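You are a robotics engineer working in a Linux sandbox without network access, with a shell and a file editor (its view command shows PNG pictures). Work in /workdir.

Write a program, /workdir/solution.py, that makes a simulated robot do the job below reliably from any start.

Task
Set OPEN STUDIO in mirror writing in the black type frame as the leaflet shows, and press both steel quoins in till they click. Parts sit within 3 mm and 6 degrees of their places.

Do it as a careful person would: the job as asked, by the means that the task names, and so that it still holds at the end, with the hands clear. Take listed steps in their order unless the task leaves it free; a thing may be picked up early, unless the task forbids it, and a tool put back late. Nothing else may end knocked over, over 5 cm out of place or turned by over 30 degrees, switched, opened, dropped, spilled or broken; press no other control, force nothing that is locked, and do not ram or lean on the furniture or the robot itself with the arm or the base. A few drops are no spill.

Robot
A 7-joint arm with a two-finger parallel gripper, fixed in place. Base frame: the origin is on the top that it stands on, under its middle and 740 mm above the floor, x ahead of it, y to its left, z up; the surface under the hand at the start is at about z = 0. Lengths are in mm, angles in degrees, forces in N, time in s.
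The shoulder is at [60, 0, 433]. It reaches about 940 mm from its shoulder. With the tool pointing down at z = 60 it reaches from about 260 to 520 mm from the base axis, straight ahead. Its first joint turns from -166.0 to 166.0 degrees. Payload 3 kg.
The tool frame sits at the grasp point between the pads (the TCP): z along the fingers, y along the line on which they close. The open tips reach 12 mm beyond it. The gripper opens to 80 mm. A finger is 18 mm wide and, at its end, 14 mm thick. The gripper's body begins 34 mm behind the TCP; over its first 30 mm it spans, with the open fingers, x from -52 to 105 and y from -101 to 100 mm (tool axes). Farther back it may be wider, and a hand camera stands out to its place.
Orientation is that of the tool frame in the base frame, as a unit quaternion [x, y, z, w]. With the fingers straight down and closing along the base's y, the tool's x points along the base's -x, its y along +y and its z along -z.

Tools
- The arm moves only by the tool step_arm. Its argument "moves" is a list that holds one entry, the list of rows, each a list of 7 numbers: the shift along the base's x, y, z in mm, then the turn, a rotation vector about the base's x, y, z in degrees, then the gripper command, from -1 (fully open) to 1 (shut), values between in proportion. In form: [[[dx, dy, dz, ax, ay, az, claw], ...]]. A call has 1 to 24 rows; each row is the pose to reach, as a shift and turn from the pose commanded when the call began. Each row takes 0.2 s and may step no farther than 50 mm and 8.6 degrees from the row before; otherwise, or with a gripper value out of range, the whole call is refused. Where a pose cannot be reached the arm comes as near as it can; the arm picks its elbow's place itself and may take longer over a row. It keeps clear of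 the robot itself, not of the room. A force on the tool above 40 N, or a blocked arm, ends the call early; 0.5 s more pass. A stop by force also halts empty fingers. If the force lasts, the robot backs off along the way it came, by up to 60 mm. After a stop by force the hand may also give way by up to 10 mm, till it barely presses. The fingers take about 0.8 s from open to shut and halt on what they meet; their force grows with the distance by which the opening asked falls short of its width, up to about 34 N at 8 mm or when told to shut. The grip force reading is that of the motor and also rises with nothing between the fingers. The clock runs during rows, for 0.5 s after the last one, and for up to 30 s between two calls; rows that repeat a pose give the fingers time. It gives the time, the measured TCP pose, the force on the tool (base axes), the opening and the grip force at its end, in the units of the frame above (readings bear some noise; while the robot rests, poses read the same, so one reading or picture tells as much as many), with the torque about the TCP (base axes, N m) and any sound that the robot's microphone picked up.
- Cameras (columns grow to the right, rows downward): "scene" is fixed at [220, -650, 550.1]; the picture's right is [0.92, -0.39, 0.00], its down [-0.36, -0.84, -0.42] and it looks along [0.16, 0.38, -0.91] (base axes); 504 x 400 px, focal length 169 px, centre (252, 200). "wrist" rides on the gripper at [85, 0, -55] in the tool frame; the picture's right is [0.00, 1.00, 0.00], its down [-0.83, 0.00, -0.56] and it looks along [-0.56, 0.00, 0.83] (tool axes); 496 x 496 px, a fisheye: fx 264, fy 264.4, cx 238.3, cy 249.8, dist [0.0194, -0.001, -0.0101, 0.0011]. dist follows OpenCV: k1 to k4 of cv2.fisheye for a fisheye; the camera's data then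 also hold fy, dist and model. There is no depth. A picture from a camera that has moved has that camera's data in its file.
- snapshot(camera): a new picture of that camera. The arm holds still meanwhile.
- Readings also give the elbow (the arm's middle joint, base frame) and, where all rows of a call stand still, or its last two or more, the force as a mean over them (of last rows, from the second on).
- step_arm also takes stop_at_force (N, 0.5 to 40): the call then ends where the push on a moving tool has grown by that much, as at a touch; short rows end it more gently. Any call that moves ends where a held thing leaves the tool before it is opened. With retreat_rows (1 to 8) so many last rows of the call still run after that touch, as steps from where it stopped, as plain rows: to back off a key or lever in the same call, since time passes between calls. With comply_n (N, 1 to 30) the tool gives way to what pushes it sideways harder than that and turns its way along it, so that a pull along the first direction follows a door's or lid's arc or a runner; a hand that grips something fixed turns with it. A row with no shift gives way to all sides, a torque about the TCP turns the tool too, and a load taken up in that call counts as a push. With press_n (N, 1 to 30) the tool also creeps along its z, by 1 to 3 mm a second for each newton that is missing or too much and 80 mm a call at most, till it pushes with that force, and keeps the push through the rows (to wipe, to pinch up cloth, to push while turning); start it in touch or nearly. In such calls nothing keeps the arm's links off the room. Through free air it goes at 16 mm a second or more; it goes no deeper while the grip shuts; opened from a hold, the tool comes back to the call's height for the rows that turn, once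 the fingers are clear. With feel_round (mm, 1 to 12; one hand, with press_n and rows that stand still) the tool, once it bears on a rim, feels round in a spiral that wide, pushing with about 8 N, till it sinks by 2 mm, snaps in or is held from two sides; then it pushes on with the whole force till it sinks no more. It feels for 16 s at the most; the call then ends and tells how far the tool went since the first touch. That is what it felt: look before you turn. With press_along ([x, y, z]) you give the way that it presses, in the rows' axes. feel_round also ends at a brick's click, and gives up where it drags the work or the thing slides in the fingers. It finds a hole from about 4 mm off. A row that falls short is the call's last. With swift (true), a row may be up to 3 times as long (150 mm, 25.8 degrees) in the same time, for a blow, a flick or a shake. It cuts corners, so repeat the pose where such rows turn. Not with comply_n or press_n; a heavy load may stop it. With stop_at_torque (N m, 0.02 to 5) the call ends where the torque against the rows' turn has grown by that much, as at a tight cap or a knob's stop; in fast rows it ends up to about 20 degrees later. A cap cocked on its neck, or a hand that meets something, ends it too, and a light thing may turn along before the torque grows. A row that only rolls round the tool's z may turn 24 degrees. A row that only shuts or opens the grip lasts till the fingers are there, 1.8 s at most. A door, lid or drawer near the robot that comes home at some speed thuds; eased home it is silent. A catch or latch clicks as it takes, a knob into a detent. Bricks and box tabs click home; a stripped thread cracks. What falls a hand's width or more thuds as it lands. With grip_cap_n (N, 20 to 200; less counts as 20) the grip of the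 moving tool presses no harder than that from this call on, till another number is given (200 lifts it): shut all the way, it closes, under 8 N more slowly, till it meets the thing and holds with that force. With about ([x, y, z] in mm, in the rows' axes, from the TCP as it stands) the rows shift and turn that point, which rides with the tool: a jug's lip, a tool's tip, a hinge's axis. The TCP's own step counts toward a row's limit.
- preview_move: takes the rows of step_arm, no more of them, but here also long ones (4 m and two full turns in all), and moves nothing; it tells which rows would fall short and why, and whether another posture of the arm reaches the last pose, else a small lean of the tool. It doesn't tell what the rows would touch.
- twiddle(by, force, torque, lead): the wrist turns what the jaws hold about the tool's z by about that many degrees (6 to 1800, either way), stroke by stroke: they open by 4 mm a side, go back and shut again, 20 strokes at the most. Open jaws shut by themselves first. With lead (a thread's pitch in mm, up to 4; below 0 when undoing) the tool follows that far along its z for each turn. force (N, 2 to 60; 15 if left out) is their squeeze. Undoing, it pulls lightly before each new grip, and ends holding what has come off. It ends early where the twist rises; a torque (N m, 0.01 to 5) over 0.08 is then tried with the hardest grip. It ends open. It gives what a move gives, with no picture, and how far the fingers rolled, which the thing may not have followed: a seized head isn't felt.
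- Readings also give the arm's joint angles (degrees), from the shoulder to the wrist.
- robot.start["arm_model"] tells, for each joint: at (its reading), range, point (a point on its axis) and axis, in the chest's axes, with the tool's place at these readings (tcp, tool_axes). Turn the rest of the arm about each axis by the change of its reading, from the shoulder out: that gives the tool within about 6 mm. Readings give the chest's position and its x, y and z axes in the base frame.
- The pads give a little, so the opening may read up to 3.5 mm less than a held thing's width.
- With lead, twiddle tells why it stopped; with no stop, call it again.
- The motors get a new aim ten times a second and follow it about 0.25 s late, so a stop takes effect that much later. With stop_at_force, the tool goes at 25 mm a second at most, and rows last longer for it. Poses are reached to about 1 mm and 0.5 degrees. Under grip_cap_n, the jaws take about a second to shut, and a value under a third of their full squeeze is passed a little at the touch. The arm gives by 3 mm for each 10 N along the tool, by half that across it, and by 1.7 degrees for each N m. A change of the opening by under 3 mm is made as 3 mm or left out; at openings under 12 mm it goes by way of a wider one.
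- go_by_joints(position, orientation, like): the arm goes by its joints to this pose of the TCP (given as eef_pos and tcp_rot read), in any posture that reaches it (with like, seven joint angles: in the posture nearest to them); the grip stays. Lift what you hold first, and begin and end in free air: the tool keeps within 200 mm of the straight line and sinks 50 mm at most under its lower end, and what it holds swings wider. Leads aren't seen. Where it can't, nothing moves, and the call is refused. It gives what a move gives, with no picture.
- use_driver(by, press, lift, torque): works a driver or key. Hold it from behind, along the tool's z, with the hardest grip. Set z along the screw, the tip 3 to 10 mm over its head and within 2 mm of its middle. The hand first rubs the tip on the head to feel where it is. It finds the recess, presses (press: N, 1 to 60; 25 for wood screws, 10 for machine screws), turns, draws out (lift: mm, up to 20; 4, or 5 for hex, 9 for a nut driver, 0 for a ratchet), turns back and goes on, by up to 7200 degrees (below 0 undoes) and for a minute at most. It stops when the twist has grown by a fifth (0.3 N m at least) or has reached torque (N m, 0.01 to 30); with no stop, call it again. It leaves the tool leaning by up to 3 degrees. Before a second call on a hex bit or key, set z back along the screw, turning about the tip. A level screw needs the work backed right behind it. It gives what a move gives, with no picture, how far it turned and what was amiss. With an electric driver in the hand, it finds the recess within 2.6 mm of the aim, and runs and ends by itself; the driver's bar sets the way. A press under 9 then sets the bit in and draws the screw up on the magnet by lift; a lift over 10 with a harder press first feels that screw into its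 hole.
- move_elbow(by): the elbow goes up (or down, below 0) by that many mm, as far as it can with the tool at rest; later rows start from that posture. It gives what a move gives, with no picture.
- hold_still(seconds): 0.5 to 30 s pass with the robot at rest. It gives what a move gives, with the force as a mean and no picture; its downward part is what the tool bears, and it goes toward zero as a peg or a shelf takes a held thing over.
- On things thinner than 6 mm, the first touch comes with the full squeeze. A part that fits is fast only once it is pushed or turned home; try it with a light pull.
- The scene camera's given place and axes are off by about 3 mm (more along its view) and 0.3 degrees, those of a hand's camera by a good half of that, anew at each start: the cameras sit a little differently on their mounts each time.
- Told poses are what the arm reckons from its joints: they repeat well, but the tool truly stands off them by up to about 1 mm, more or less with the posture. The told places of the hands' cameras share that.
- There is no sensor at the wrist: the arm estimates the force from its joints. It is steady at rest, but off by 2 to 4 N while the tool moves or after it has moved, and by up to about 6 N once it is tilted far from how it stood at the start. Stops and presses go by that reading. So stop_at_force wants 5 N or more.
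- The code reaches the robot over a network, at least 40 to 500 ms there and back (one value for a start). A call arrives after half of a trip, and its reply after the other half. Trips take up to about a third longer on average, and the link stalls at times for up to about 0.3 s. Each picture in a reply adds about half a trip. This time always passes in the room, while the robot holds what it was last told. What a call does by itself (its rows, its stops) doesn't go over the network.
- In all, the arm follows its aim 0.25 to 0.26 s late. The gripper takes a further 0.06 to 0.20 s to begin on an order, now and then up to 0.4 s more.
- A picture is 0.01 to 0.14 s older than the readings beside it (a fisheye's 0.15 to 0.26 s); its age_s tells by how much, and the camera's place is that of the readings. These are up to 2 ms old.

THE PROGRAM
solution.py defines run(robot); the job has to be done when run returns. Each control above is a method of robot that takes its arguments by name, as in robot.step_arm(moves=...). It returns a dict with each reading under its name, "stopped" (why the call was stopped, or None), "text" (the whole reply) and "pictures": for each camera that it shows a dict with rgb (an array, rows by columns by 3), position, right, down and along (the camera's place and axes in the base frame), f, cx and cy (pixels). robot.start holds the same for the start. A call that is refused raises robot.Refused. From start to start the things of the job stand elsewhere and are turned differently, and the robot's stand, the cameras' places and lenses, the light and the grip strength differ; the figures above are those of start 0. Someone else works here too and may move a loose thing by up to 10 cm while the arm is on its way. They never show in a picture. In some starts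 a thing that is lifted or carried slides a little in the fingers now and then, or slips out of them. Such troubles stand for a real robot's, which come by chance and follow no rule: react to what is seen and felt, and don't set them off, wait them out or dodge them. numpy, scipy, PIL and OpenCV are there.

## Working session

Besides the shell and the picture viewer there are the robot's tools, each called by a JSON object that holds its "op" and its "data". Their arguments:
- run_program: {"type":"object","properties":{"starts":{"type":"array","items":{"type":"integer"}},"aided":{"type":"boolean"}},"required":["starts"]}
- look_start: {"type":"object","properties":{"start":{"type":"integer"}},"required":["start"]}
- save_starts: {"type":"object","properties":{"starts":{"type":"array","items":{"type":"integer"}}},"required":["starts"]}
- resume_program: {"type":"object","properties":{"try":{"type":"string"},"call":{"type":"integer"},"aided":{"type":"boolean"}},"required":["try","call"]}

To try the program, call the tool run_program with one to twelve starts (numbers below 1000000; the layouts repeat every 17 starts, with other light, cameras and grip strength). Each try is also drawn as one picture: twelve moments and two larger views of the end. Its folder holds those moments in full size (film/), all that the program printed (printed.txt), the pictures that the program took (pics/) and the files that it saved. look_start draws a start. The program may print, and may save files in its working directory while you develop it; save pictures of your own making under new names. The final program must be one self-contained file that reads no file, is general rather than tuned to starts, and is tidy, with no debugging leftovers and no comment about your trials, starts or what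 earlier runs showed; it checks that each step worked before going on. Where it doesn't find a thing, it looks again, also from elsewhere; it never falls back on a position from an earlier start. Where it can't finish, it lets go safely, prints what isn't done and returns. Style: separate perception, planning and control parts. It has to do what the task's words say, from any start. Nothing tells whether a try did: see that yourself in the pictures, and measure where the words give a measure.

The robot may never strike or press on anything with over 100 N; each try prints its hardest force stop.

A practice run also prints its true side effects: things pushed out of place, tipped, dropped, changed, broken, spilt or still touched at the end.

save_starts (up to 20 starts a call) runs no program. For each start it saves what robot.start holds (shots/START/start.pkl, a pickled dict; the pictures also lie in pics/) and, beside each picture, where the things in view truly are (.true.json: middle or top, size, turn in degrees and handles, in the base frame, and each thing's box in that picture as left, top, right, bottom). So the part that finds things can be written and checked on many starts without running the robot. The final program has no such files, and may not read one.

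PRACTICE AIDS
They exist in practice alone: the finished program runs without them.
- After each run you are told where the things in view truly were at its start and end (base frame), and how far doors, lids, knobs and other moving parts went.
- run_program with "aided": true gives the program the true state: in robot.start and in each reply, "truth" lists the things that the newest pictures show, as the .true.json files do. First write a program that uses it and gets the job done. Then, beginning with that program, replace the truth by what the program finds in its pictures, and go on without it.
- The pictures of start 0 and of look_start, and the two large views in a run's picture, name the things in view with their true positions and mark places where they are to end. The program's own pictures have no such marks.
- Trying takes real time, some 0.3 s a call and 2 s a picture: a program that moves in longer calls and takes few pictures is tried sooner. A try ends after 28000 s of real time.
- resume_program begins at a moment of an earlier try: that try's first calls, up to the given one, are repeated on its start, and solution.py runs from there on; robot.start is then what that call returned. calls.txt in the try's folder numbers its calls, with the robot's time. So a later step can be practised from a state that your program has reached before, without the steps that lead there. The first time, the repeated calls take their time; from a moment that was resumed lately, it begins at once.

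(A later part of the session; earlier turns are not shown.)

```bash
cd /workdir && grep -n -E "^(class|def) |^    def " solution.py | cut -c1-140; sed -n 1,110p solution.py; ls *.py | tr '\n' ' '; cat runs/068_start833/pics/686_wrist.json
```

```text
24:def make_pose(position=(0, 0, 0), yaw=0.0):
33:def turned(rotvec, position=(0, 0, 0)):
41:def inverse(pose):
45:def apply(pose, points):
49:def raised(pose, by):
53:def yaw_of(pose):
57:def wrap(angle, period=360.0):
61:def rotvec_of(matrix):
65:def distance(a, b):
70:def unit(vectors):
74:def ramp(values, low, high):
78:class Boxes:
81:    def __init__(self, centre=(), axes=(), half=()):
87:    def spanning(cls, *spans):
92:    def __add__(self, other):
96:    def at(self, poses):
102:    def grown(self, margin):
105:    def overlaps(self, other):
119:    def hide(self, eye, points):
204:def finger_boxes(opening):
215:def under_fingertips(opening):
222:def solid(kind):
228:def slab(half, top):
233:def walls(outer, inner, top):
256:class View:
260:    def __init__(self, picture, mount=np.zeros(6), hand=Boxes(), gain=np.ones(3)):
270:    def project(self, points):
282:    def shows(self, points, hiders=Boxes()):
292:    def colours(self, pixels):
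297:    def from_above(self, centre, half, step, hiders=Boxes()):
311:class Edges:
319:    def line(cls, start, end, outward, polarity=EITHER, step=1.5):
329:    def polygon(cls, corners, z, polarity=EITHER, step=1.5):
337:    def rectangle(cls, span, z, polarity=EITHER, step=1.5):
342:    def join(cls, sets):
345:    def where(self, keep):
348:    def facing(self, eye):
351:    def at(self, pose):
357:def box_edges(size, eye):
372:class Glyph:
376:    def __init__(self, width, outlines):
383:    def cells(self, points):
387:    def covers(self, points):
391:    def shades(self, points, eye):
397:    def edges(self, eye):
411:def part_shape(kind):
415:    def block(eye):
423:    def spacer(eye):
426:    def quoin(eye):
435:def frame_shape(eye):
443:def tray_shape(eye):
450:def leaflet_shape(eye):
454:def edge_axes(view, edges):
463:def woodenness(rgb):
467:def edge_contrast(inside, outside, polarity):
475:def find_edges(view, edges, reach):
492:class Evidence:
502:    def join(cls, sets):
507:def edges_in_view(view, shape, pose, hiders):
514:def gather_evidence(view, shape, pose, hiders, reach):
523:    def slopes(frame):
531:def robust_step(slopes, offset, weight, pull, sigma, scale):
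552:class Fit:
559:def fit_pose(views, shape, guess, sigma=RESTING, hiders=Boxes(), reaches=(6, 4, 2.5, 1.5, 1.5)):
577:def best_shift(view, shape, guess, hiders, span):
590:def fit_part(view, kind, guess, hiders=Boxes(), span=(4, 4, 0)):
601:def fit_held(view, kind, guess, closing):
616:def calibrate_mount(views, frame):
638:def balance_white(views, frame):
650:def tones(rgb):
656:def stencil(paint, half, step, yaw):
663:def band(points, half, inner, outer):
670:def best_matches(image, points, paint, half, yaws, count, apart):
684:def find_trays(views):
710:def fit_tray(view, guess, hiders):
721:def between(trays):
727:def find_leaflet(view, trays):
741:def find_frame(view, around, hiders=Boxes()):
758:def darkness(kind, points):
763:def top_pattern(kind):
767:    def paint(points):
777:def likeness(view, kind, pose, hiders):
801:def top_features(rgb, kind, blur):
812:def template_span(kind, coarseness):
818:def guess_parts(view, kinds, hiders):
836:def facing(view, pose):
841:def sweep(views, images, axes, paint, half, yaws):
861:def best_first(matches):
865:def guess_tilted(views, kind, point):
878:def fit_tilted(views, kind, guess, hiders):
885:def plain_faces(views, half, point):
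892:def fit_body(views, kind, guess, hiders):
897:def guess_toppled(views, kind, point):
910:def inked_share(views, kind, pose):
919:def fit_toppled(views, kind, guess, hiders):
928:def guess_upturned(views, kind, point):
934:def fit_upturned(views, kind, guess, hiders):
949:class Part:
956:    def body(self):
960:class Bench:
965:    def __init__(self, trays, leaflet, frame):
974:    def in_frame(self, point):
977:    def floor(self, point):
984:    def bodies(self, without=None):
987:    def furniture(self):
990:    def obstacles(self, without=None):
994:    def surroundings(self):
999:    def has_room(self, part, without=None):
1004:    def missing(self):
1007:    def wanted(self):
1012:    def move_frame(self, pose):
1019:    def track_frame(self, view):
1027:    def track_trays(self, view):
1035:    def judge(self, view, kind, guess, hiders, span):
1041:    def review(self, view, focus=None):
1070:    def lies_as_before(self, kind, pose):
1078:    def locate_fallen(self, views, kind, point):
1099:    def rests(self, pose):
1104:    def settled(self, pose):
1108:    def forget(self, part):
1116:    def next_spot(self):
1122:    def against_frame(self, view, point):
1128:    def on_rim(self, part):
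1131:    def discover(self, view, kinds):
1174:def tool_pose(position, heading=0.0, lean=0.0):
1180:def lean_of(pose):
1185:def wrist_of(poses):
1189:def bearing_of(poses):
1194:def twist_of(poses):
1200:def in_reach(poses, spare=0.0):
1216:def strain(pose):
1221:def effort(start, end):
1227:def glide(start, end, step, turn=7.5):
1243:def hand_boxes(opening, spare):
1247:def clear(poses, opening, obstacles, spare, load=Boxes()):
1254:def fits(poses, body, obstacles):
1258:def routes(start, end, opening, load, obstacles):
1264:    def free(a, b, body):
1287:def polar_pose(bearing, reach, height, twist):
1293:def lookouts(current):
1300:def ways_round_mast(current):
1310:def havens(current, goal, obstacles):
1321:def plain_posture(pose):
1326:def viewpoints(point, height, current):
1332:    def cost(pose):
1353:class Place:
1368:def lay_out():
1388:def misplacement(bench, part, place):
1394:def is_home(bench, part, place):
1402:def is_done(bench, place):
1407:def seat(bench, place):
1416:def lined_up(bench, part, place):
1423:def shoving_axes(bench, part, place):
1431:def part_for(bench, place, places):
1439:def in_the_way(bench, part, place, places):
1452:class Grip:
1465:    def at(self, pose):
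1468:    def above(self, pose, height):
1474:def fingertip_pose(point, heading, lean):
1482:def setting_axis(kind):
1488:def grips(kind, for_setting):
1518:def column(pose, height):
1523:def load_boxes(kind, hold):
1528:def can_take(kind, pose, grip, obstacles, spare):
1534:def landing_way(place, setback, drop):
1548:def pushes(bench, part, place, shift, turn=0.0, axis=1):
1570:def usable_setbacks(bench, part, place):
1578:def find_landing(bench, obstacles, place, hold, setbacks, spares):
1591:def holds_at_place(kind, hold):
1596:def landing_grips(bench, part, place):
1610:def cramped(bench, places, frame):
1622:def slides(bench, places):
1644:def setting_grips(kind, pose, landings, obstacles, current, spare):
1646:    def cost(option):
1655:def direct_grips(bench, part, place, current):
1661:def fetching_grips(bench, part):
1670:def rescuing_grips(bench, part):
1693:def toppling_hold(kind, grip):
1704:def on_its_side(kind, width):
1709:def ledges(bench):
1717:def nudges(bench, part, hold):
1736:def untried_first(part, options):
1738:    def failures(grip):
1744:def free_spots(bench, kind, obstacles, step, margin):
1753:def resting_poses(bench, part, hold, width, place, current):
1769:def presses(bench, part, current):
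1785:class Trouble(Exception):
1789:class Missing(Trouble):
1793:class Arm:
1798:    def __init__(self, robot):
1805:    def read(self, reply):
1812:    def rows(self, poses):
1820:    def follow(self, poses, **guard):
1834:    def legs(self, corners, step, turn=7.5):
1837:    def move(self, *corners, step=40, **guard):
1842:    def can_follow(self, corners):
1846:    def raise_elbow(self):
1852:    def contorted(self):
1856:    def change_posture(self, pose):
1864:    def set_opening(self, opening):
1868:    def look(self, spare=0.0):
1892:class Job:
1893:    def __init__(self, robot):
1901:    def travel(self, goal, *then, obstacles=None):
1912:    def go(self, goal, then=(), obstacles=None):
1928:    def unhook(self):
1938:    def visit(self, goals, obstacles=None):
1946:    def rise(self, height):
1952:    def survey(self):
1966:    def spot_trays(self):
1975:    def map_bench(self, trays):
1992:    def look_round(self, point, heights, aside=0.0):
2002:    def calibrate(self):
2015:    def find_frame_again(self):
2026:    def inspect_frame(self):
2034:    def search_at(self, point, kinds, focus=None):
2044:    def look_again(self, part):
2052:    def find(self, kind):
2067:    def verify(self, part):
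2076:    def check_hold(self):
2086:    def approach(self, part, options):
2107:    def take(self, part, options):
2114:    def grasp(self, part, grip):
2139:    def rescue(self, kind, shift, aside):
2165:    def turn_over(self):
2186:    def let_go(self):
2194:    def put_aside(self, place=None):
2205:    def move_to_tray(self, part, place=None):
2212:    def lower(self, pose):
2217:    def hover_over(self, place):
2237:    def land(self, place):
2255:    def push_home(self, part, place, axis=1):
2278:    def press_in(self, part, place):
2301:    def make_room(self):
2328:    def fetch(self, part, place):
2340:    def advance(self, place):
2365:    def open_places(self):
2368:    def set_forme(self):
2391:    def withdraw(self):
2404:def run(robot):
"""Set OPEN STUDIO in mirror writing in the type frame and lock it with two quoins.

Lengths are in mm, angles in degrees, poses are 4 x 4 matrices. A part's own axes stand on
the middle of its underside: x to the right of the upright letter, y to its head, z up.
The frame's axes lie the same way, with the quoin side at -y.
"""
from collections import Counter
from contextlib import suppress
from copy import copy
from dataclasses import dataclass, replace
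from functools import cache
from itertools import islice, product

import cv2
import numpy as np
from scipy.linalg import block_diag
from scipy.spatial.transform import Rotation


# ======================================================================================
# Geometry
# ======================================================================================

def make_pose(position=(0, 0, 0), yaw=0.0):
    """An upright pose."""
    c, s = np.cos(np.radians(yaw)), np.sin(np.radians(yaw))
    pose = np.eye(4)
    pose[:2, :2] = [[c, -s], [s, c]]
    pose[:3, 3] = position
    return pose


def turned(rotvec, position=(0, 0, 0)):
    """The pose with this rotation vector and position."""
    pose = np.eye(4)
    pose[:3, :3] = Rotation.from_rotvec(rotvec, degrees=True).as_matrix()
    pose[:3, 3] = position
    return pose


def inverse(pose):
    return np.linalg.inv(pose)


def apply(pose, points):
    return np.asarray(points, float) @ pose[:3, :3].T + pose[:3, 3]


def raised(pose, by):
    return make_pose((0, 0, by)) @ pose


def yaw_of(pose):
    return np.degrees(np.arctan2(pose[1, 0], pose[0, 0]))


def wrap(angle, period=360.0):
    return (angle + period / 2) % period - period / 2


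def rotvec_of(matrix):
    return Rotation.from_matrix(matrix[..., :3, :3]).as_rotvec(degrees=True)


def distance(a, b):
    """The level distance between two poses."""
    return float(np.hypot(*(a[:2, 3] - b[:2, 3])))


def unit(vectors):
    return vectors / np.maximum(np.linalg.norm(vectors, axis=-1, keepdims=True), 1e-12)


def ramp(values, low, high):
    return np.clip((values - low) / (high - low), 0, 1)


class Boxes:
    """A set of oriented boxes."""

    def __init__(self, centre=(), axes=(), half=()):
        self.centre = np.reshape(centre, (-1, 3)).astype(float)
        self.axes = np.reshape(axes, (-1, 3, 3)).astype(float)
        self.half = np.reshape(half, (-1, 3)).astype(float)

    @classmethod
    def spanning(cls, *spans):
        """Boxes from (x0, x1, y0, y1, z0, z1) spans."""
        spans = np.reshape(spans, (-1, 3, 2))
        return cls(spans.mean(2), [np.eye(3)] * len(spans), np.ptp(spans, axis=2) / 2)

    def __add__(self, other):
        return Boxes(np.vstack([self.centre, other.centre]),
                     np.vstack([self.axes, other.axes]), np.vstack([self.half, other.half]))

    def at(self, poses):
        """These boxes moved to one pose, or a copy of them at each of several poses."""
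        poses = np.reshape(poses, (-1, 1, 4, 4))
        centre = (poses[..., :3, :3] @ self.centre[..., None])[..., 0] + poses[..., :3, 3]
        return Boxes(centre, poses[..., :3, :3] @ self.axes, np.tile(self.half, (len(poses), 1)))

    def grown(self, margin):
        return Boxes(self.centre, self.axes, np.maximum(self.half + margin, 0.01))

    def overlaps(self, other):
        """For each box, whether it overlaps any of the other boxes (separating axes)."""
        spans = [np.einsum("nij,nj->ni", abs(b.axes), b.half) for b in (self, other)]
        offset = other.centre[None] - self.centre[:, None]
        i, j = np.nonzero((abs(offset) < spans[0][:, None] + spans[1][None]).all(2))
        a, b = self.axes[i].transpose(0, 2, 1), other.axes[j].transpose(0, 2, 1)
final_033.py final_052.py final_055.py final_056.py final_062.py final_065.py final_068.py solution.py {"position": [286.7, -455.1, 216.0], "right": [-0.0023, 1.0, -0.0031], "down": [0.8279, 0.0037, 0.5609], "along": [0.5609, -0.0013, -0.8279], "f": 264.0, "cx": 238.3, "cy": 249.8, "fy": 264.4, "dist": [0.0194, -0.001, -0.0101, 0.0011], "model": "fisheye", "age_s": 0.182}
```

```bash
cd /workdir && sed -n 128,203p solution.py | cut -c1-160; sed -n 256,308p solution.py; sed -n 548,648p solution.py; sed -n 741,800p solution.py; sed -n 1350,1415p solution.py
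```

```text
        return hidden


# ======================================================================================
# The things of the job
# ======================================================================================

BLOCK_DEPTH, BODY_HEIGHT, TYPE_HEIGHT = 42.0, 20.0, 23.0

# Width of each type block and the outline of its raised face (clockwise; holes the other way).
TYPE = {
    "leaf": (22.5, ["0,18 2.5,16.7 5.2,13.4 7.5,8.6 8.6,3.6 8.7,0 8.6,-3.6 7.5,-8.6 5.2,-13.4 "
                    "2.5,-16.7 0,-18 -2.5,-16.7 -5.2,-13.4 -7.5,-8.6 -8.6,-3.6 -8.7,0 -8.6,3.6 "
                    "-7.5,8.6 -5.2,13.4 -2.5,16.7"]),
    "O": (32.0, ["0,19 4.6,18.6 8.8,17.5 12.2,15.2 14.2,11.7 14.5,7 14.5,-7 14.2,-11.7 "
                 "12.2,-15.2 8.8,-17.5 4.6,-18.6 0,-19 -4.6,-18.6 -8.8,-17.5 -12.2,-15.2 "
                 "-14.2,-11.7 -14.5,-7 -14.5,7 -14.2,11.7 -12.2,15.2 -8.8,17.5 -4.6,18.6",
                 "-2.2,11.3 -2.75,9 -2.75,-9 -2.2,-11.3 0,-12.1 2.2,-11.3 2.75,-9 2.75,9 "
                 "2.2,11.3 0,12.1"]),
    "P": (26.1, ["11.6,19 11.6,-19 2.2,-19 2.2,-4 -3,-4 -6.9,-3.1 -9.7,-0.8 -11.2,2.9 -11.6,8.1 "
                 "-11,12.8 -9.2,16.3 -6.3,18.2 -2.5,19",
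                 "2.2,11.9 -0.2,11.9 -1.6,10.6 -1.7,7.7 -1.4,4.5 -0.1,3.2 2.2,3.1"]),
    "E": (21.0, ["-8.4,19 9,19 9,-19 -9,-19 -9,-11.5 0.1,-11.5 0.1,-2.9 -8.1,-2.9 -8.1,4.2 "
                 "0.1,4.2 0.1,11.5 -8.4,11.5"]),
    "N": (34.1, ["-15.5,19 -3.4,19 -3,2.5 2.5,19 15.5,19 15.5,-19 3.2,-19 3.1,-1.9 -3.2,-19 "
                 "-15.5,-19"]),
    "S": (27.5, ["-11.9,8 -11.4,12.2 -9.8,15.6 -6.7,17.8 -2.7,18.8 2,19 6.8,18 10.1,15.8 "
                 "11.9,12.4 12.3,8.3 10.7,4.4 7.5,1.3 2.6,-2.1 -0.9,-5.1 -2.3,-7.8 -2.2,-10.5 "
                 "0,-12.1 2.2,-11.2 2.5,-7.9 2.4,-4.8 12.3,-4.8 12.3,-10.3 11,-14.5 8.3,-17.2 "
                 "4.2,-18.6 -1,-19 -5.7,-18.4 -9.4,-16.4 -11.5,-12.6 -12.3,-7.3 -11.6,-3.9 "
                 "-9.1,-0.3 -4.3,3.5 -0.2,6.4 2.3,9 2.5,11.2 0.3,12.2 -1.6,11 -2,8"]),
    "T": (24.0, ["-10.5,19 10.5,19 10.5,11.6 4.8,11.6 4.8,-19 -4.8,-19 -4.8,11.6 -10.5,11.6"]),
    "U": (29.0, ["-12.9,19 -2.6,19 -2.6,-9.3 -2.1,-11.3 0,-12.1 2.1,-11.3 2.6,-9.3 2.6,19 "
                 "12.9,19 12.9,-8.6 12.3,-12.7 10,-16.3 5.9,-18.4 0,-19 -5.9,-18.4 -10,-16.3 "
                 "-12.3,-12.7 -12.9,-8.6"]),
    "D": (30.5, ["13.7,19 13.7,-19 -3,-19 -7.7,-18.2 -11.4,-16.1 -13.5,-12.2 -13.7,-6.7 "
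                 "-13.7,6.7 -13.5,12.2 -11.4,16.1 -7.7,18.2 -3,19",
                 "2.5,12.2 -0.8,12.1 -2.2,11.3 -2.5,9.1 -2.5,-9.1 -2.2,-11.3 -0.8,-12.1 "
                 "2.5,-12.2"]),
    "I": (14.0, ["-3.9,19 3.9,19 3.9,-19 -3.9,-19"]),
}
NARROW, WIDE, QUOIN = "narrow spacer", "wide spacer", "quoin"
SPACERS = (NARROW, WIDE)
SIZE = {kind: np.array([width, BLOCK_DEPTH, TYPE_HEIGHT]) for kind, (width, _) in TYPE.items()}
SIZE.update({NARROW: np.array([157.8, 11.6, 16]), WIDE: np.array([157.8, 15.7, 16]),
             QUOIN: np.array([45.6, 23.7, 18])})
REVERSIBLE = {"leaf", "O", "I", NARROW, WIDE, QUOIN}   # the same after half a turn
NEARLY_REVERSIBLE = {"N": 0.1, "S": 0.05}               # and how little a picture tells then

# The leaflet's two lines, each from right to left, and the spacer that follows each.
LINES = [(["leaf", "O", "P", "E", "N", "leaf"], NARROW), (["S", "T", "U", "D", "I", "O"], WIDE)]
STOCK = Counter([kind for letters, spacer in LINES for kind in (*letters, spacer)] + [QUOIN] * 2)

FRAME_OUTER, FRAME_INNER = np.array([93.0, 81.7]), np.array([80.0, 68.75])   # half sizes
RAIL_WIDTH, RAIL_TOP, BED = 13.0, 17.0, 3.0
LABEL = (-30.3, 30.3, -80.1, -71.7)
QUOIN_X, QUOIN_CORE = 38.8, 3.1
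RIBS = Boxes.spanning(*[(x - 0.8, x + 0.8, -68.75, -50.5, 0, 9.5)
                        for x in (-63.2, -14.4, 14.4, 63.2)])
TRAY_HALF, TRAY_FLOOR, TRAY_RIM = np.array([125.0, 123.0]), 5.3, 12.0

# The leaflet stands on its lower edge, which is its x axis, and leans back along y.
LEAFLET_SLOPE, LEAFLET_HALF, LEAFLET_LENGTH = 60.0, 211.0, 308.0
LEAFLET_PRINTS = [[(-135.5, 93.2), (-57.5, 79.2), (-71.9, 16.6), (-151.1, 30.8)],
                  [(59.4, 85.5), (137.7, 85.5), (137.7, 17.0), (59.6, 17.0)]]

SHOULDER = np.array([60.0, 0.0, 433.0])
FINGER_TIP, FINGER_HALF, FINGER_THICKNESS, FULL_OPENING = 12.0, 9.0, 14.0, 80.0
CAMERA_OFFSET = np.array([85.0, 0.0, -55.0])
PALM = Boxes.spanning((-20, 20, -102, 102, -135, -34), (-44, 44, -44, 44, -250, -85),
                      (-52, 0, -20, 20, -105, -39))
CAMERA_BODY = Boxes.spanning((66, 108, -17, 17, -100, -46), (20, 70, -10, 10, -120, -72))
STAND = Boxes.spanning((-195, 148, -131, 214, 70, 100), (-90, 135, -95, 95, 100, 500),
                       (-200, -120, 130, 210, 100, 1200), (-125, 125, -125, 125, 0, 70))


class View:
    """A picture with its camera. `mount` corrects the told camera pose (shift, turn), `gain`
    its colour cast; `hand` is the part of the robot that is in the way."""

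    def __init__(self, picture, mount=np.zeros(6), hand=Boxes(), gain=np.ones(3)):
        self.picture, self.hand = picture, hand
        self.rgb = (picture["rgb"] * gain).astype(np.float32)
        told = np.eye(4)
        told[:3, :3] = np.column_stack([picture[k] for k in ("right", "down", "along")])
        told[:3, 3] = picture["position"]
        self.pose = told @ turned(mount[3:], mount[:3])
        self.eye = self.pose[:3, 3]
        self.fisheye = picture.get("model") == "fisheye"

    def project(self, points):
        x, y, z = np.moveaxis((points - self.eye) @ self.pose[:3, :3], -1, 0)
        lens = self.picture
        if self.fisheye:
            radius = np.hypot(x, y) + 1e-9
            angle = np.arctan2(radius, z)
            scale = angle * np.polyval([*lens["dist"][::-1], 1], angle ** 2) / radius
        else:
            scale = 1 / np.maximum(z, 1e-6)
        return np.stack([lens["cx"] + lens["f"] * x * scale,
                         lens["cy"] + lens.get("fy", lens["f"]) * y * scale], -1)

    def shows(self, points, hiders=Boxes()):
        """For each point, whether it lies in the picture and nothing hides it."""
        height, width = self.rgb.shape[:2]
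        u, v = self.project(points).T
        inside = (u > 4) & (u < width - 5) & (v > 4) & (v < height - 5)
        if self.fisheye:
            inside &= np.hypot(u - self.picture["cx"], v - self.picture["cy"]) < 0.55 * width
        inside[inside] = ~(self.hand + hiders).hide(self.eye, points[inside])
        return inside

    def colours(self, pixels):
        """The colours at an array of pixels (rows by columns by 2)."""
        pixels = np.clip(pixels, -10, 2000).astype(np.float32)
        return np.maximum(cv2.remap(self.rgb, pixels, None, cv2.INTER_CUBIC), 0)

    def from_above(self, centre, half, step, hiders=Boxes()):
        """A square of a level plane as seen from above (rows along y), and where it is seen."""
        line = np.arange(-round(half / step), round(half / step) + 1) * step
        x, y = np.meshgrid(centre[0] + line, centre[1] + line)
        points = np.dstack([x, y, np.full_like(x, centre[2])])
        seen = self.shows(points.reshape(-1, 3), hiders).reshape(x.shape)
        return self.colours(self.project(points)), seen, points


# What an edge looks like: lighter outside, darker outside, either, or either with wood inside.
LIGHTER, DARKER, EITHER, WOODEN = 1, -1, 0, 2

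TRAY_REACHES, FALLEN_REACHES = (12, 8, 6, 4, 2.5, 1.5), (7, 5, 3, 2, 1.5, 1.5)


@dataclass
class Fit:
    pose: np.ndarray
    support: float = 0.0   # how well the picture bears out the edges in view, both ways, 0 to 1
    agreeing: float = 0.0  # the share of the edges in view that it bears out
    seen: float = 0.0      # the share of the edges that is in view


def fit_pose(views, shape, guess, sigma=RESTING, hiders=Boxes(), reaches=(6, 4, 2.5, 1.5, 1.5)):
    """Move a shape from a first guess until its edges lie on those of some pictures."""
    pose = guess
    for reach in reaches:
        found = [gather_evidence(view, shape, pose, hiders, reach) for view in views]
        if not any(found):
            return Fit(guess)
        found = Evidence.join(list(filter(None, found)))
        back = inverse(pose) @ guess
        pull = np.r_[back[:3, 3], rotvec_of(back)]
        step = robust_step(found.by_pose, found.offset, found.weight, pull, sigma, 0.5 * reach)
        pose = pose @ turned(step[3:], step[:3])
    agrees = (abs(found.offset - found.by_pose @ step) < 0.9) * np.minimum(1, 3 * found.weight)
    telling = unit(found.by_pose[:, :2]) ** 2
    along_x, along_y = agrees @ telling / np.maximum(telling.sum(0), 1)
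    return Fit(pose, float(np.sqrt(along_x * along_y)), agrees.mean(), found.seen)


def best_shift(view, shape, guess, hiders, span):
    """The guess, shifted by up to `span` (along its x, y, z) to where the edges are strongest."""
    edges, seen = edges_in_view(view, shape, guess, hiders)
    if not seen:
        return guess
    shifts = np.array(list(product(*[np.arange(-s, s + 0.1) for s in span])))
    pixels = view.project(edges.points + (shifts @ guess[:3, :3].T)[:, None])
    normal = 1.2 * edge_axes(view, edges)[2]
    inside, outside = view.colours(pixels - normal), view.colours(pixels + normal)
    score = np.tanh(edge_contrast(inside, outside, edges.polarity) / 35).mean(1)
    return guess @ make_pose(shifts[np.argmax(score)])


def fit_part(view, kind, guess, hiders=Boxes(), span=(4, 4, 0)):
    """The pose of a resting part near a guess."""
    shape, best = part_shape(kind), Fit(guess)
    for turn in (0, -2.5, 2.5) if kind in SPACERS else (0,):
        if best.support < 0.7:
            start = best_shift(view, shape, guess @ make_pose(yaw=turn), hiders, span)
            fit = fit_pose([view], shape, start, RESTING, hiders, (4, 2.5, 1.5, 1.5))
            best = max(fit, best, key=lambda f: f.support)
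    return best


def fit_held(view, kind, guess, closing):
    """The pose of a part that is held across its axis `closing`. It may have slid between the
    pads or turned about that axis."""
    shape, across = part_shape(kind), np.arange(3) == closing
    start = best_shift(view, shape, guess, Boxes(), np.where(across, 1, (2, 2, 0)))
    firm = fit_pose([view], shape, start, np.r_[0.6, 0.6, 0.2, 0.2, 0.2, 0.2], reaches=(3, 2, 1.5))
    sigma = np.r_[np.where(across, 0.4, 4), np.where(across, 8, 0.3)]
    tilts = (0,) if firm.agreeing > 0.8 else (0, -7, 7, -15, 15)
    starts = [best_shift(view, shape, guess @ turned(across * tilt), Boxes(), 9 * ~across)
              for tilt in tilts]
    loose = [fit_pose([view], shape, start, sigma, reaches=(5, 3, 2, 1.5, 1.5)) for start in starts]
    slid = max(loose, key=lambda fit: fit.agreeing)
    return slid if slid.agreeing > firm.agreeing + 0.12 else firm


def calibrate_mount(views, frame):
    """The hand camera's error on its mount, from views of the frame from several sides, each
    with a small error of the arm's own. Gives that correction, the frame's pose and the least
    support among the views."""
    mount, errors = np.zeros(6), np.zeros((len(views), 2))
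    sigma = np.r_[ON_TABLE, 3, 3, 3, 0.25, 0.25, 0.25, np.full(errors.size, 0.5)]
    for reach in (8, 5, 3, 2, 1.5, 1.5):
        found = [gather_evidence(View(view.picture, mount, view.hand), frame_shape,
                                 frame @ make_pose((*error, 0)), Boxes(), reach)
                 for view, error in zip(views, errors)]
        if not all(found):
            return mount, frame, 0.0
        joint, by_error = Evidence.join(found), block_diag(*[f.by_pose[:, :2] for f in found])
        pull = np.r_[0, 0, -frame[2, 3], 0, 0, 0, -mount, -errors.ravel()]
        step = robust_step(np.hstack([joint.by_pose, joint.by_camera, by_error]), joint.offset,
                           joint.weight, pull, sigma, 0.5 * reach)
        frame = frame @ make_pose(step[:3], step[5])
        mount, errors = mount + step[6:12], errors + step[12:].reshape(-1, 2)
    support = min(np.mean((abs(f.offset) < 0.8) & (f.weight > 0.2)) for f in found)
    return mount, frame, support if abs(errors).max() < 3 else 0.0


def balance_white(views, frame):
    """The gains that make the frame's bed grey."""
    bed = apply(frame, list(product(range(-60, 61, 10), range(-40, 51, 10), [BED])))
    samples = [view.colours(view.project(bed)[None])[0][view.shows(bed)] for view in views]
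    colour = np.median(np.vstack(samples), 0)
    return colour.mean() / colour


# ======================================================================================
# Perception: finding things without a first guess
# ======================================================================================
def find_frame(view, around, hiders=Boxes()):
    """The black frame, the right way round by its label."""
    rgb, seen, points = view.from_above((*around[:2], RAIL_TOP), 330, 3)
    light, red, _ = tones(rgb)
    dark = ramp(np.percentile(light[seen], 70) - light, 0.1, 0.7) * ramp(red, 0.45, 0.2)
    matches = best_matches(np.where(seen, dark, 0.3), points,
                           lambda p: band(p, FRAME_OUTER, -13, 0) - band(p, FRAME_OUTER, 3, 15),
                           145, np.arange(0, 180, 3), 1, 0)
    guesses = [matches[0][0] @ make_pose(yaw=yaw) for yaw in (0, 180)]
    both_ways = [fit_pose([view], frame_shape, guess, ON_TABLE, hiders) for guess in guesses]
    x0, x1, y0, y1 = LABEL
    label = np.array([[(x, (y0 + y1) / 2 + y, RAIL_TOP) for x in np.linspace(x0 + 2, x1 - 2, 15)]
                      for y in (-2, 2)])
    return max(both_ways, key=lambda f: f.support + np.mean(
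        tones(view.colours(view.project(apply(f.pose, label))))[0]))


def darkness(kind, points):
    """Where the top of a type block or a quoin is dark."""
    return GLYPHS[kind].covers(points) if kind in TYPE else abs(points[..., 1]) < QUOIN_CORE


def top_pattern(kind):
    """Template weights for the top of a part: positive where it is light."""
    half = SIZE[kind][:2] / 2

    def paint(points):
        if kind in SPACERS:
            return band(points, half, -8, 0) - band(points, half, 1, 8)
        inside = (abs(points) < half).all(-1)
        dark = darkness(kind, points) & inside
        return (inside & ~dark) / np.sum(inside & ~dark) - dark / dark.sum()

    return paint


def likeness(view, kind, pose, hiders):
    """How well the top of a supposed part shows the colours of its kind, from 0 to 1."""
    x, y, z = SIZE[kind]
    grid = np.array(list(product(np.arange(0.8 - x / 2, x / 2 - 0.5),
                                 np.arange(0.8 - y / 2, y / 2 - 0.5), [min(z, BODY_HEIGHT)])))
    grid = grid[view.shows(apply(pose, grid), hiders)]
    if len(grid) < 100:
        return 0.0
    rgb = view.colours(view.project(apply(pose, grid))[None])[0]
    light, red, yellow = tones(rgb)
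    warmth = red + yellow
    if kind in SPACERS:
        is_red = np.median(red - yellow) > 0.15
        return float(np.median(warmth) > 0.2 and is_red == (kind == NARROW))
    dark = (darkness(kind, grid) if kind == QUOIN else
            GLYPHS[kind].shades(grid, apply(inverse(pose), view.eye)))
    if dark.all() or not dark.any() or (np.median(warmth[~dark]) < 0.14) != (kind == QUOIN):
        return 0.0
    if kind in TYPE and (np.median(red[dark]) < -0.1) != (kind == "leaf"):
        return 0.0
    cues = [light + warmth, rgb @ (1, 0, -1)] if kind in TYPE else [light]
    return max(0.0, *(np.corrcoef(cue, ~dark)[0, 1] for cue in cues))




@dataclass(eq=False)
class Place:
    """Where a part belongs, in the frame's axes. It is let go one of `setbacks` behind that,
    where the fingers have room, and one of `drops` above the bed. The last block of a line has
    `play` between its neighbour and the rail. The other fields record the work done there."""
    kind: str
    home: np.ndarray
    setbacks: tuple
    drops: tuple = (0,)
    play: float = 0.0
    steps: int = 0
    pushed: int = 0
    bumps: int = 0
    locked: bool = False


def lay_out():
    """All places in the leaflet's order, each line packed to the right and to the far rail."""
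    places, y = [], FRAME_INNER[1]
    for letters, spacer in LINES:
        x = FRAME_INNER[0]
        for kind in letters:
            home = make_pose((x - SIZE[kind][0] / 2, y - BLOCK_DEPTH / 2, BED))
            places.append(Place(kind, home, (19, 25, 31, 36) if spacer == NARROW else (19, 21, 23)))
            x -= SIZE[kind][0]
        places[-1].play = x + FRAME_INNER[0]
        places[-1].setbacks += (46, 52, 58) if spacer == NARROW else ()
        y -= BLOCK_DEPTH + SIZE[spacer][1]
        home = make_pose((0, y + SIZE[spacer][1] / 2, BED))
        places.append(Place(spacer, home, (24, 32, 40, 48)) if spacer == NARROW else
                      Place(spacer, home, (2.5,), drops=(12.6, 14, 16)))
    middle = (y - FRAME_INNER[1]) / 2
    return places + [Place(QUOIN, make_pose((x, middle, BED)), (0.5, -0.3, 1.3, 0.3, -1, 2))
                     for x in (QUOIN_X, -QUOIN_X)]


def misplacement(bench, part, place):
    """How far a part lies from a place, along the frame's axes, and by how much it is turned."""
    error = inverse(bench.frame @ place.home) @ part.pose
    return error[:3, 3], wrap(yaw_of(error), 180 if part.kind in REVERSIBLE else 360)


def is_home(bench, part, place):
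    """Whether a part lies at a place. Until it has been pushed twice, it must lie very near."""
    (x, y, z), turn = misplacement(bench, part, place)
    slack = 4.0 if place.kind == QUOIN else (1.0, 1.5, 2.6)[min(place.pushed, 2)]
    return (part.kind == place.kind and abs(x + place.play / 2) < 3 and -slack < y < 4
            and abs(z) < 3 and abs(turn) < 4)


def is_done(bench, place):
    return (any(is_home(bench, part, place) for part in bench.parts)
            and (place.locked or place.kind != QUOIN))


def seat(bench, place):
    """Take the part that lies at a finished place to lie just so."""
    for part in bench.parts:
        if is_done(bench, place) and is_home(bench, part, place):
            flip = 180 * round(yaw_of(inverse(bench.frame) @ part.pose) / 180)
            part.pose = bench.frame @ place.home @ make_pose((-place.play / 2, 0, 0), flip)
            part.seated = True
```

```bash
cd /workdir && ls; ls dev 2>/dev/null | head -80; sed -n 1783,1890p solution.py; sed -n 1952,2050p solution.py
```

```text
dev
ends_068.png
final_033.py
final_052.py
final_055.py
final_056.py
final_062.py
final_065.py
final_068.py
pics
runs
shots
solution.py
src
src_bak1
src_bak10
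src_bak11
src_bak12
src_bak13
src_bak2
src_bak3
src_bak4
src_bak5
src_bak6
src_bak7
src_bak8
src_bak9
src_bak9_pre
start0
u3.txt
u6a.txt
u6b.txt
ua.txt
ub.txt
v
build.py
c10.py
c9.py
cal0.npy
cam.py
cover.py
d1.py
d2.py
d3.py
d4.py
d5.py
d6.py
e1.py
e2.py
e3.py
e4.py
e5.py
ed.py
f1.py
f2.py
f3.py
f4.py
f5.py
gl.pkl
glyphs.pkl
h1.py
h2.py
h3.py
h4.py
h5.py
h6.py
hooks.py
hv.py
j5.py
lib.py
m1.py
m2.py
m3.py
m4.py
m5.py
m6.py
m7.py
m8.py
m9.py
meas.py
mk.sh
mkst.py
mock.py
mv.py
n1.py
o2.py
p1.py
q9.py
replay.py
s1.py
st.pkl
st.py
sum.py
t1.py
t10.py
t2.py
t9.py
u1.py
u10.py
u11.py
u12.py
u13.py
u2.py
u3.py
u4.py
u5.py
u6.py
u7.py
u8.py
u9.py
x1.py
x2.py
x_awk.py
x_cfg.py
x_collect.py
# ======================================================================================

class Trouble(Exception):
    """A step did not work."""


class Missing(Trouble):
    """A part is nowhere to be seen."""


class Arm:
    """Moves the tool along poses and keeps the latest readings. The rows of a call count from
    the commanded pose, `aim`; the joints stick a little, so the measured one scatters about it."""
    ROWS = 20

    def __init__(self, robot):
        self.robot = robot
        self.mount, self.gain = np.zeros(6), np.ones(3)
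        self.clicked, self.pose = False, None
        self.read(robot.start)
        self.aim, self.claw = self.pose, -1.0

    def read(self, reply):
        self.reply, self.came_from = reply, self.pose
        self.pose = make_pose(reply["eef_pos"])
        self.pose[:3, :3] = Rotation.from_quat(reply["tcp_rot"]).as_matrix()
        self.opening = reply["gripper_width"]
        self.clicked |= any(sound in str(reply.get("heard")) for sound in ("snap", "click"))

    def rows(self, poses):
        turns = rotvec_of(poses[:, :3, :3] @ self.aim[:3, :3].T)
        for before, turn in zip(turns, turns[1:]):   # keep the sense of a turn beyond a half
            if np.linalg.norm(turn - before) > 180:
                turn -= 360 * unit(turn)
        claws = np.full((len(poses), 1), self.claw)
        return [np.hstack([poses[:, :3, 3] - self.aim[:3, 3], turns, claws]).tolist()]

    def follow(self, poses, **guard):
        """Go through poses that lie a row apart. Gives whether the arm came through."""
        for first in range(0, len(poses), self.ROWS):
            chunk = np.array(poses[first:first + self.ROWS])
            self.read(self.robot.step_arm(moves=self.rows(chunk), **guard))
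            error = inverse(chunk[-1]) @ self.pose
            if (self.reply["stopped"] or np.linalg.norm(error[:3, 3]) > 5
                    or np.linalg.norm(rotvec_of(error)) > 1.5):
                self.aim = self.pose
                return False
            trust = 0.25 if np.linalg.norm(chunk[-1, :3, 3] - self.aim[:3, 3]) > 10 else 0.0
            self.aim = chunk[-1] @ turned(trust * rotvec_of(error), trust * error[:3, 3])
        return True

    def legs(self, corners, step, turn=7.5):
        return [glide(a, b, step, turn) for a, b in zip([self.aim, *corners], corners)]

    def move(self, *corners, step=40, **guard):
        """Go straight from corner to corner, with a short rest at each."""
        return self.follow([pose for leg in self.legs(corners, step) for pose in (*leg, leg[-1])],
                           **guard)

    def can_follow(self, corners):
        rows = self.rows(np.concatenate(self.legs(corners, 400, 100)))
        return not self.robot.preview_move(moves=rows).get("would fall short")

    def raise_elbow(self):
        """Turning the tool swings the elbow aside; bring it back over the line of the arm."""
        bearing = make_pose(SHOULDER, bearing_of(self.pose))
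        if abs(apply(inverse(bearing), self.reply["elbow"])[1]) > 25:
            self.read(self.robot.move_elbow(by=300))

    def contorted(self):
        """Whether the upper arm or the forearm has rolled over, as a long turn may make it."""
        return max(abs(self.reply["joint angles"][joint]) for joint in (2, 4)) > 115

    def change_posture(self, pose):
        """Swing by the joints to a pose in the plain posture, if the arm can."""
        with suppress(self.robot.Refused):
            self.read(self.robot.go_by_joints(
                position=pose[:3, 3].tolist(), like=plain_posture(pose),
                orientation=Rotation.from_matrix(pose[:3, :3]).as_quat().tolist()))
            self.aim = self.pose

    def set_opening(self, opening):
        self.claw = float(np.clip(1 - 2 * opening / FULL_OPENING, -1, 1))
        self.follow([self.aim] * 2)

    def look(self, spare=0.0):
        """A picture from the hand camera. The hand is masked, but for `spare` mm at the pads."""
        picture = self.robot.snapshot(camera="wrist")["pictures"]["wrist"]
        hand = (PALM + finger_boxes(self.opening + 2 * spare)).grown(1.5).at(self.pose)
        return View(picture, self.mount, hand, self.gain)


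# ======================================================================================
# Control: the job
# ======================================================================================

GUARD = 8.0   # a push that ends a careful move, in N
# Ever firmer presses for a quoin. The last ones go on to the arm's own limit of 40 N.
PRESSES = [dict(step=1.5, stop_at_force=22), dict(step=1.5, stop_at_force=33), dict(step=1.5),
           dict(step=3.5)]
OVERVIEW, SEARCH_HEIGHT = 340.0, 160.0
OVERRUN = 45.0   # how far the arm goes on after a part has left the fingers
STEPS_PER_PLACE = 30
# Close looks for a fallen part: the shift from where it was last seen, and the tool's from there.
CLOSE_LOOKS = ([(np.zeros(3), aside) for aside in (15, 35)]
               + [(80 * make_pose(yaw=yaw)[:3, 0], 15) for yaw in (0, 120, 240, 60, 180, 300)]
               + [(np.zeros(3), aside) for aside in (-10, 55, 0)])

    def survey(self):
        """Find the trays, the leaflet and the frame, calibrate the hand camera, find the parts."""
        self.rise(max(0.0, OVERVIEW - self.arm.pose[2, 3]))
        self.unhook()
        self.bench = next(filter(None, map(self.map_bench, filter(None, self.spot_trays()))), None)
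        if not self.bench:
            raise Trouble("the trays, the frame or the leaflet were not found")
        self.calibrate()
        for tray, y in product(self.bench.trays, (40, -110)):
            self.search_at(apply(tray, (0, y, 0)), STOCK)
        for _ in range(12):
            if self.bench.wanted():
                self.search_at(self.bench.next_spot(), self.bench.wanted())

    def spot_trays(self):
        """Tries at finding the trays: with the scene camera, then looking round with the hand."""
        yield find_trays([View(self.robot.start["pictures"]["scene"])])
        views = []
        for pose in lookouts(self.arm.pose):
            if self.travel(pose, obstacles=STAND.grown(4)):
                views.append(self.arm.look())
                yield find_trays(views)

    def map_bench(self, trays):
        """The trays, the leaflet and the frame as seen from high above them, or None."""
        middle = between(trays)
        rough = STAND.grown(4) + TABLE + BACKGROUND.at(middle @ make_pose((0, 125, 0)))
        goals = [tool_pose(apply(middle, (0, y, OVERVIEW)), yaw_of(middle) + 90 + turn)
                 for turn, y in product((0, 30, -30, 60, -60), (0, 40))]
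        for first in range(0, len(goals), 2):
            view = self.visit(goals[first:], rough)
            if view:
                fitted = [fit_tray(view, tray, STAND) for tray in trays]
                trays = [fit.pose if fit.support > 0.4 else tray
                         for fit, tray in zip(fitted, trays)]
                leaflet, frame = find_leaflet(view, trays), find_frame(view, middle[:3, 3])
                if min(leaflet.support, frame.support) > 0.5:
                    return Bench(trays, leaflet.pose, frame.pose)
        return None

    def look_round(self, point, heights, aside=0.0):
        """Views of a point from up to four sides, with the tool `aside` from it."""
        now = twist_of(self.arm.pose)
        heading = bearing_of(tool_pose(point)) - TWIST_MIDDLE
        twists = sorted((-135, -45, 45, 135),
                        key=lambda twist: (abs(twist - now) > 45, twist * np.sign(now)))
        views = [self.visit([tool_pose((*point[:2], z), heading - twist) @ make_pose((aside, 0, 0))
                             for z in heights]) for twist in twists]
        return [view for view in views if view]

    def calibrate(self):
        """Look at the frame from four sides to find how the hand camera sits on its mount."""
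        arm, bench = self.arm, self.bench
        for heights in ((90, 120, 160), (130, 170)):
            views = self.look_round(bench.frame[:3, 3], heights)
            if len(views) > 1:
                mount, frame, support = calibrate_mount(views, bench.frame)
                if support > 0.5:
                    arm.mount, arm.gain, bench.frame = mount, balance_white(views, frame), frame
                    return
            self.find_frame_again()
        raise Trouble("the hand camera could not be calibrated")

    def find_frame_again(self):
        bench = self.bench
        for height in (240, 300):
            view = self.visit(viewpoints(bench.frame[:3, 3], height, self.arm.pose))
            if view:
                fit = find_frame(view, bench.frame[:3, 3], bench.furniture())
                if fit.support > 0.5:
                    bench.move_frame(fit.pose)
                    return
        raise Trouble("the frame was lost from sight")

    def inspect_frame(self):
        """A picture from where the hand is, to which the frame's pose is refitted."""
        view = self.arm.look(2.5 if self.held else 0)
        if not self.bench.track_frame(view):
            self.find_frame_again()
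            raise Trouble("the frame was not where it had been")
        return view

    def search_at(self, point, kinds, focus=None):
        """Look down on a point for parts of some kinds. Gives the known parts seen there."""
        view = self.visit(viewpoints(point, SEARCH_HEIGHT, self.arm.pose))
        if not view:
            return []
        self.bench.track_trays(view)
        confirmed = self.bench.review(view, focus)
        self.bench.discover(view, kinds)
        return confirmed

    def look_again(self, part):
        """Look at a part from elsewhere, and forget it if it does not show there."""
        bench = self.bench
        if part in bench.parts:
            confirmed = self.search_at(part.pose[:3, 3], bench.wanted(), part)
            if part in bench.parts and part not in confirmed:
                bench.forget(part)
```

```bash
cd /workdir && cat dev/meas.py | head -50; echo ------; sed -n 1,60p dev/lib.py; echo ------; ls runs/068_start833/pics | grep png | head -12; cat runs/068_start833/calls.txt | awk '{print $4}' | sort | uniq -c; tail -45 runs/068_start841/calls.txt
```

```text
from cam import *
from scipy.spatial.transform import Rotation as Rot
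L=pickle.load(open('../runs/004_start0/log.pkl','rb'))
def corrected(l,d,e=np.zeros(3)):
    p=dict(l['pic']); R=Rot.from_quat(l['rot'])
    p['position']=p['position']+R.apply(d[:3])+e
    Q=Rot.from_rotvec(R.apply(d[3:]),degrees=True)
    for k in('right','down','along'): p[k]=Q.apply(p[k])
    return p
def edges(p,P,T,N,pol,rng):
    """P points,T tangents,N outward normals. returns offset px, strength, image normal, uv"""
    uv=proj(p,P);t=proj(p,P+.1*T)-uv;t/=np.linalg.norm(t,axis=1,keepdims=True)
    n=np.stack([-t[:,1],t[:,0]],1); n*=np.sign(np.sum(n*(proj(p,P+.1*N)-uv),1)+1e-12)[:,None]
    s=np.arange(-rng-1.5,rng+1.51,.5)
    g=(uv[:,None,None]+s[None,:,None,None]*n[:,None,None]+np.array([-1,0,1])[None,None,:,None]*t[:,None,None]).astype(np.float32)
    if 'f32' not in p: p['f32']=p['rgb'].astype(np.float32)
    v=cv2.remap(p['f32'],g[...,0].reshape(len(P),-1),g[...,1].reshape(len(P),-1),cv2.INTER_CUBIC).reshape(len(P),len(s),3,3).mean(2)
    d=v[:,4:]-v[:,:-4]; s=s[2:-2]
    pol=np.broadcast_to(pol,len(P))
    sc=np.where(pol[:,None]==0,np.sqrt((d**2).mean(2)),pol[:,None]*d.mean(2))
    k=np.argmax(sc[:,1:-1],1)+1;i=np.arange(len(P))
    a,b,c=sc[i,k-1],sc[i,k],sc[i,k+1]
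    ok=(b>=a)&(b>=c)
    off=s[k]+.25*(a-c)/np.minimum(a-2*b+c,-1e-6)
    inside=(np.hypot(uv[:,0]-248,uv[:,1]-248)<275)&(uv.min(1)>8)&(uv[:,0]<488)&(uv[:,1]<305)
    return np.where(ok,off,0),np.where(ok&inside,b,0),n,uv
def pose(x,y,z,yaw):
    M=np.eye(4);M[:3,:3]=Rot.from_euler('z',yaw,degrees=True).as_matrix();M[:3,3]=x,y,z;return M
def seg(a,b,n,step=2.,trim=1.5):
    a=np.array(a,float);b=np.array(b,float);l=np.linalg.norm(b-a);t=(b-a)/l
    s=np.linspace(trim,l-trim,max(2,int(l/step)))
    return a+s[:,None]*t,np.tile(t,(len(s),1)),np.tile(np.array(n,float),(len(s),1))
------
import glob,pickle,time,sys,json
exec(''.join(open(f).read() for f in sorted(glob.glob(__import__('os').environ.get('SRC','/workdir/src')+'/*.py'))))
np.set_printoptions(suppress=True,linewidth=200,precision=2)
from PIL import Image
def KIND(n):
    return {'leaf block':'leaf','narrow spacer bar':NARROW,'wide spacer bar':WIDE,'spring quoin':QUOIN}.get(n) or (n[7].upper() if n.endswith(' block') else None)
def mkview(l,mount): return View(l['pic'],mount,(PALM+finger_boxes(l['w']+5*bool(l.get('held')))).grown(1.5).at(l['pose']),l.get('gain',np.ones(3)))
def tparts(truth): return [Part(KIND(t['name']),make_pose((*t['centre'][:2],{0:0,5:5.3,3:3}.get(int(t['foot_top_z'][0]),t['foot_top_z'][0])),t['yaw'])) for t in truth if KIND(t['name'])]
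def sheet(ims,cols,name):
    h=max(i.shape[0] for i in ims);w=max(i.shape[1] for i in ims)
    S=np.zeros((h*((len(ims)+cols-1)//cols),w*cols,3),np.uint8)
    for k,i in enumerate(ims):
        i=np.clip(i,0,255); i=i if i.ndim==3 else np.dstack([i]*3)
        S[k//cols*h:k//cols*h+i.shape[0],k%cols*w:k%cols*w+i.shape[1]]=i
    Image.fromarray(S).save('/workdir/v/'+name+'.png')
f3=lambda M:'(%.1f,%.1f,%.1f|%.1f)'%(*M[:3,3],yaw_of(M))
def overlay(v,shape,pose,hid=Boxes(),size=300,span=None,zoom=None):
    e=shape(apply(inverse(pose),v.eye)).at(pose); e=e.where(v.shows(e.points,hid)); px=v.project(e.points)
    n,off,c=find_edges(v,e,1.5)
    mid=(px.min(0)+px.max(0))/2; z=zoom or size/(np.ptp(px,axis=0).max()+30)
    M=np.array([[z,0,size/2-mid[0]*z],[0,z,size/2-mid[1]*z]])
    im=cv2.warpAffine(v.picture['rgb'],M,(size,size),flags=cv2.INTER_CUBIC).astype(float)
    im=np.clip(im*230/np.percentile(im,99),0,255).astype(np.uint8).copy()
    for p,o,k in zip(px,off,c):
        cv2.circle(im,tuple(np.round((M@[*p,1])*8).astype(int)),8,(0,255,0) if abs(o)<.8 and k>10 else (255,0,0),-1,cv2.LINE_AA,3)
    return im
search_span=lambda k:(4,4,0)
------
000_scene.png
000_wrist.png
004_wrist.png
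009_wrist.png
015_wrist.png
019_wrist.png
025_wrist.png
029_wrist.png
035_wrist.png
039_wrist.png
043_wrist.png
048_wrist.png
      1 go_by_joints
     40 move_elbow
     88 preview_move
    101 snapshot
    405 step_arm
510 826.4 s step_arm
511 826.7 s snapshot
512 827.9 s step_arm
513 830.9 s step_arm
514 832.2 s step_arm
515 833.9 s step_arm
516 834.1 s snapshot
517 836.1 s step_arm
518 836.3 s preview_move
519 837.4 s step_arm
520 839.7 s step_arm
521 841.4 s step_arm
522 842.5 s step_arm
523 844.2 s step_arm
524 844.3 s snapshot
525 846.3 s step_arm
526 846.5 s preview_move
527 848.8 s step_arm
528 849.8 s move_elbow
529 850.0 s snapshot
530 851.4 s step_arm
531 853.9 s step_arm
532 855.7 s step_arm
533 858.0 s step_arm
534 858.2 s preview_move
535 861.9 s step_arm
536 862.1 s snapshot
537 863.4 s step_arm
538 866.3 s step_arm
539 867.6 s step_arm
540 869.3 s step_arm
541 869.5 s snapshot
542 871.5 s step_arm
543 871.7 s preview_move
544 872.9 s step_arm
545 875.2 s step_arm
546 877.0 s step_arm
547 878.0 s step_arm
548 879.7 s step_arm
549 880.0 s snapshot
550 882.1 s step_arm
551 882.4 s preview_move
552 884.0 s step_arm
553 884.2 s snapshot
554 886.2 s step_arm
```

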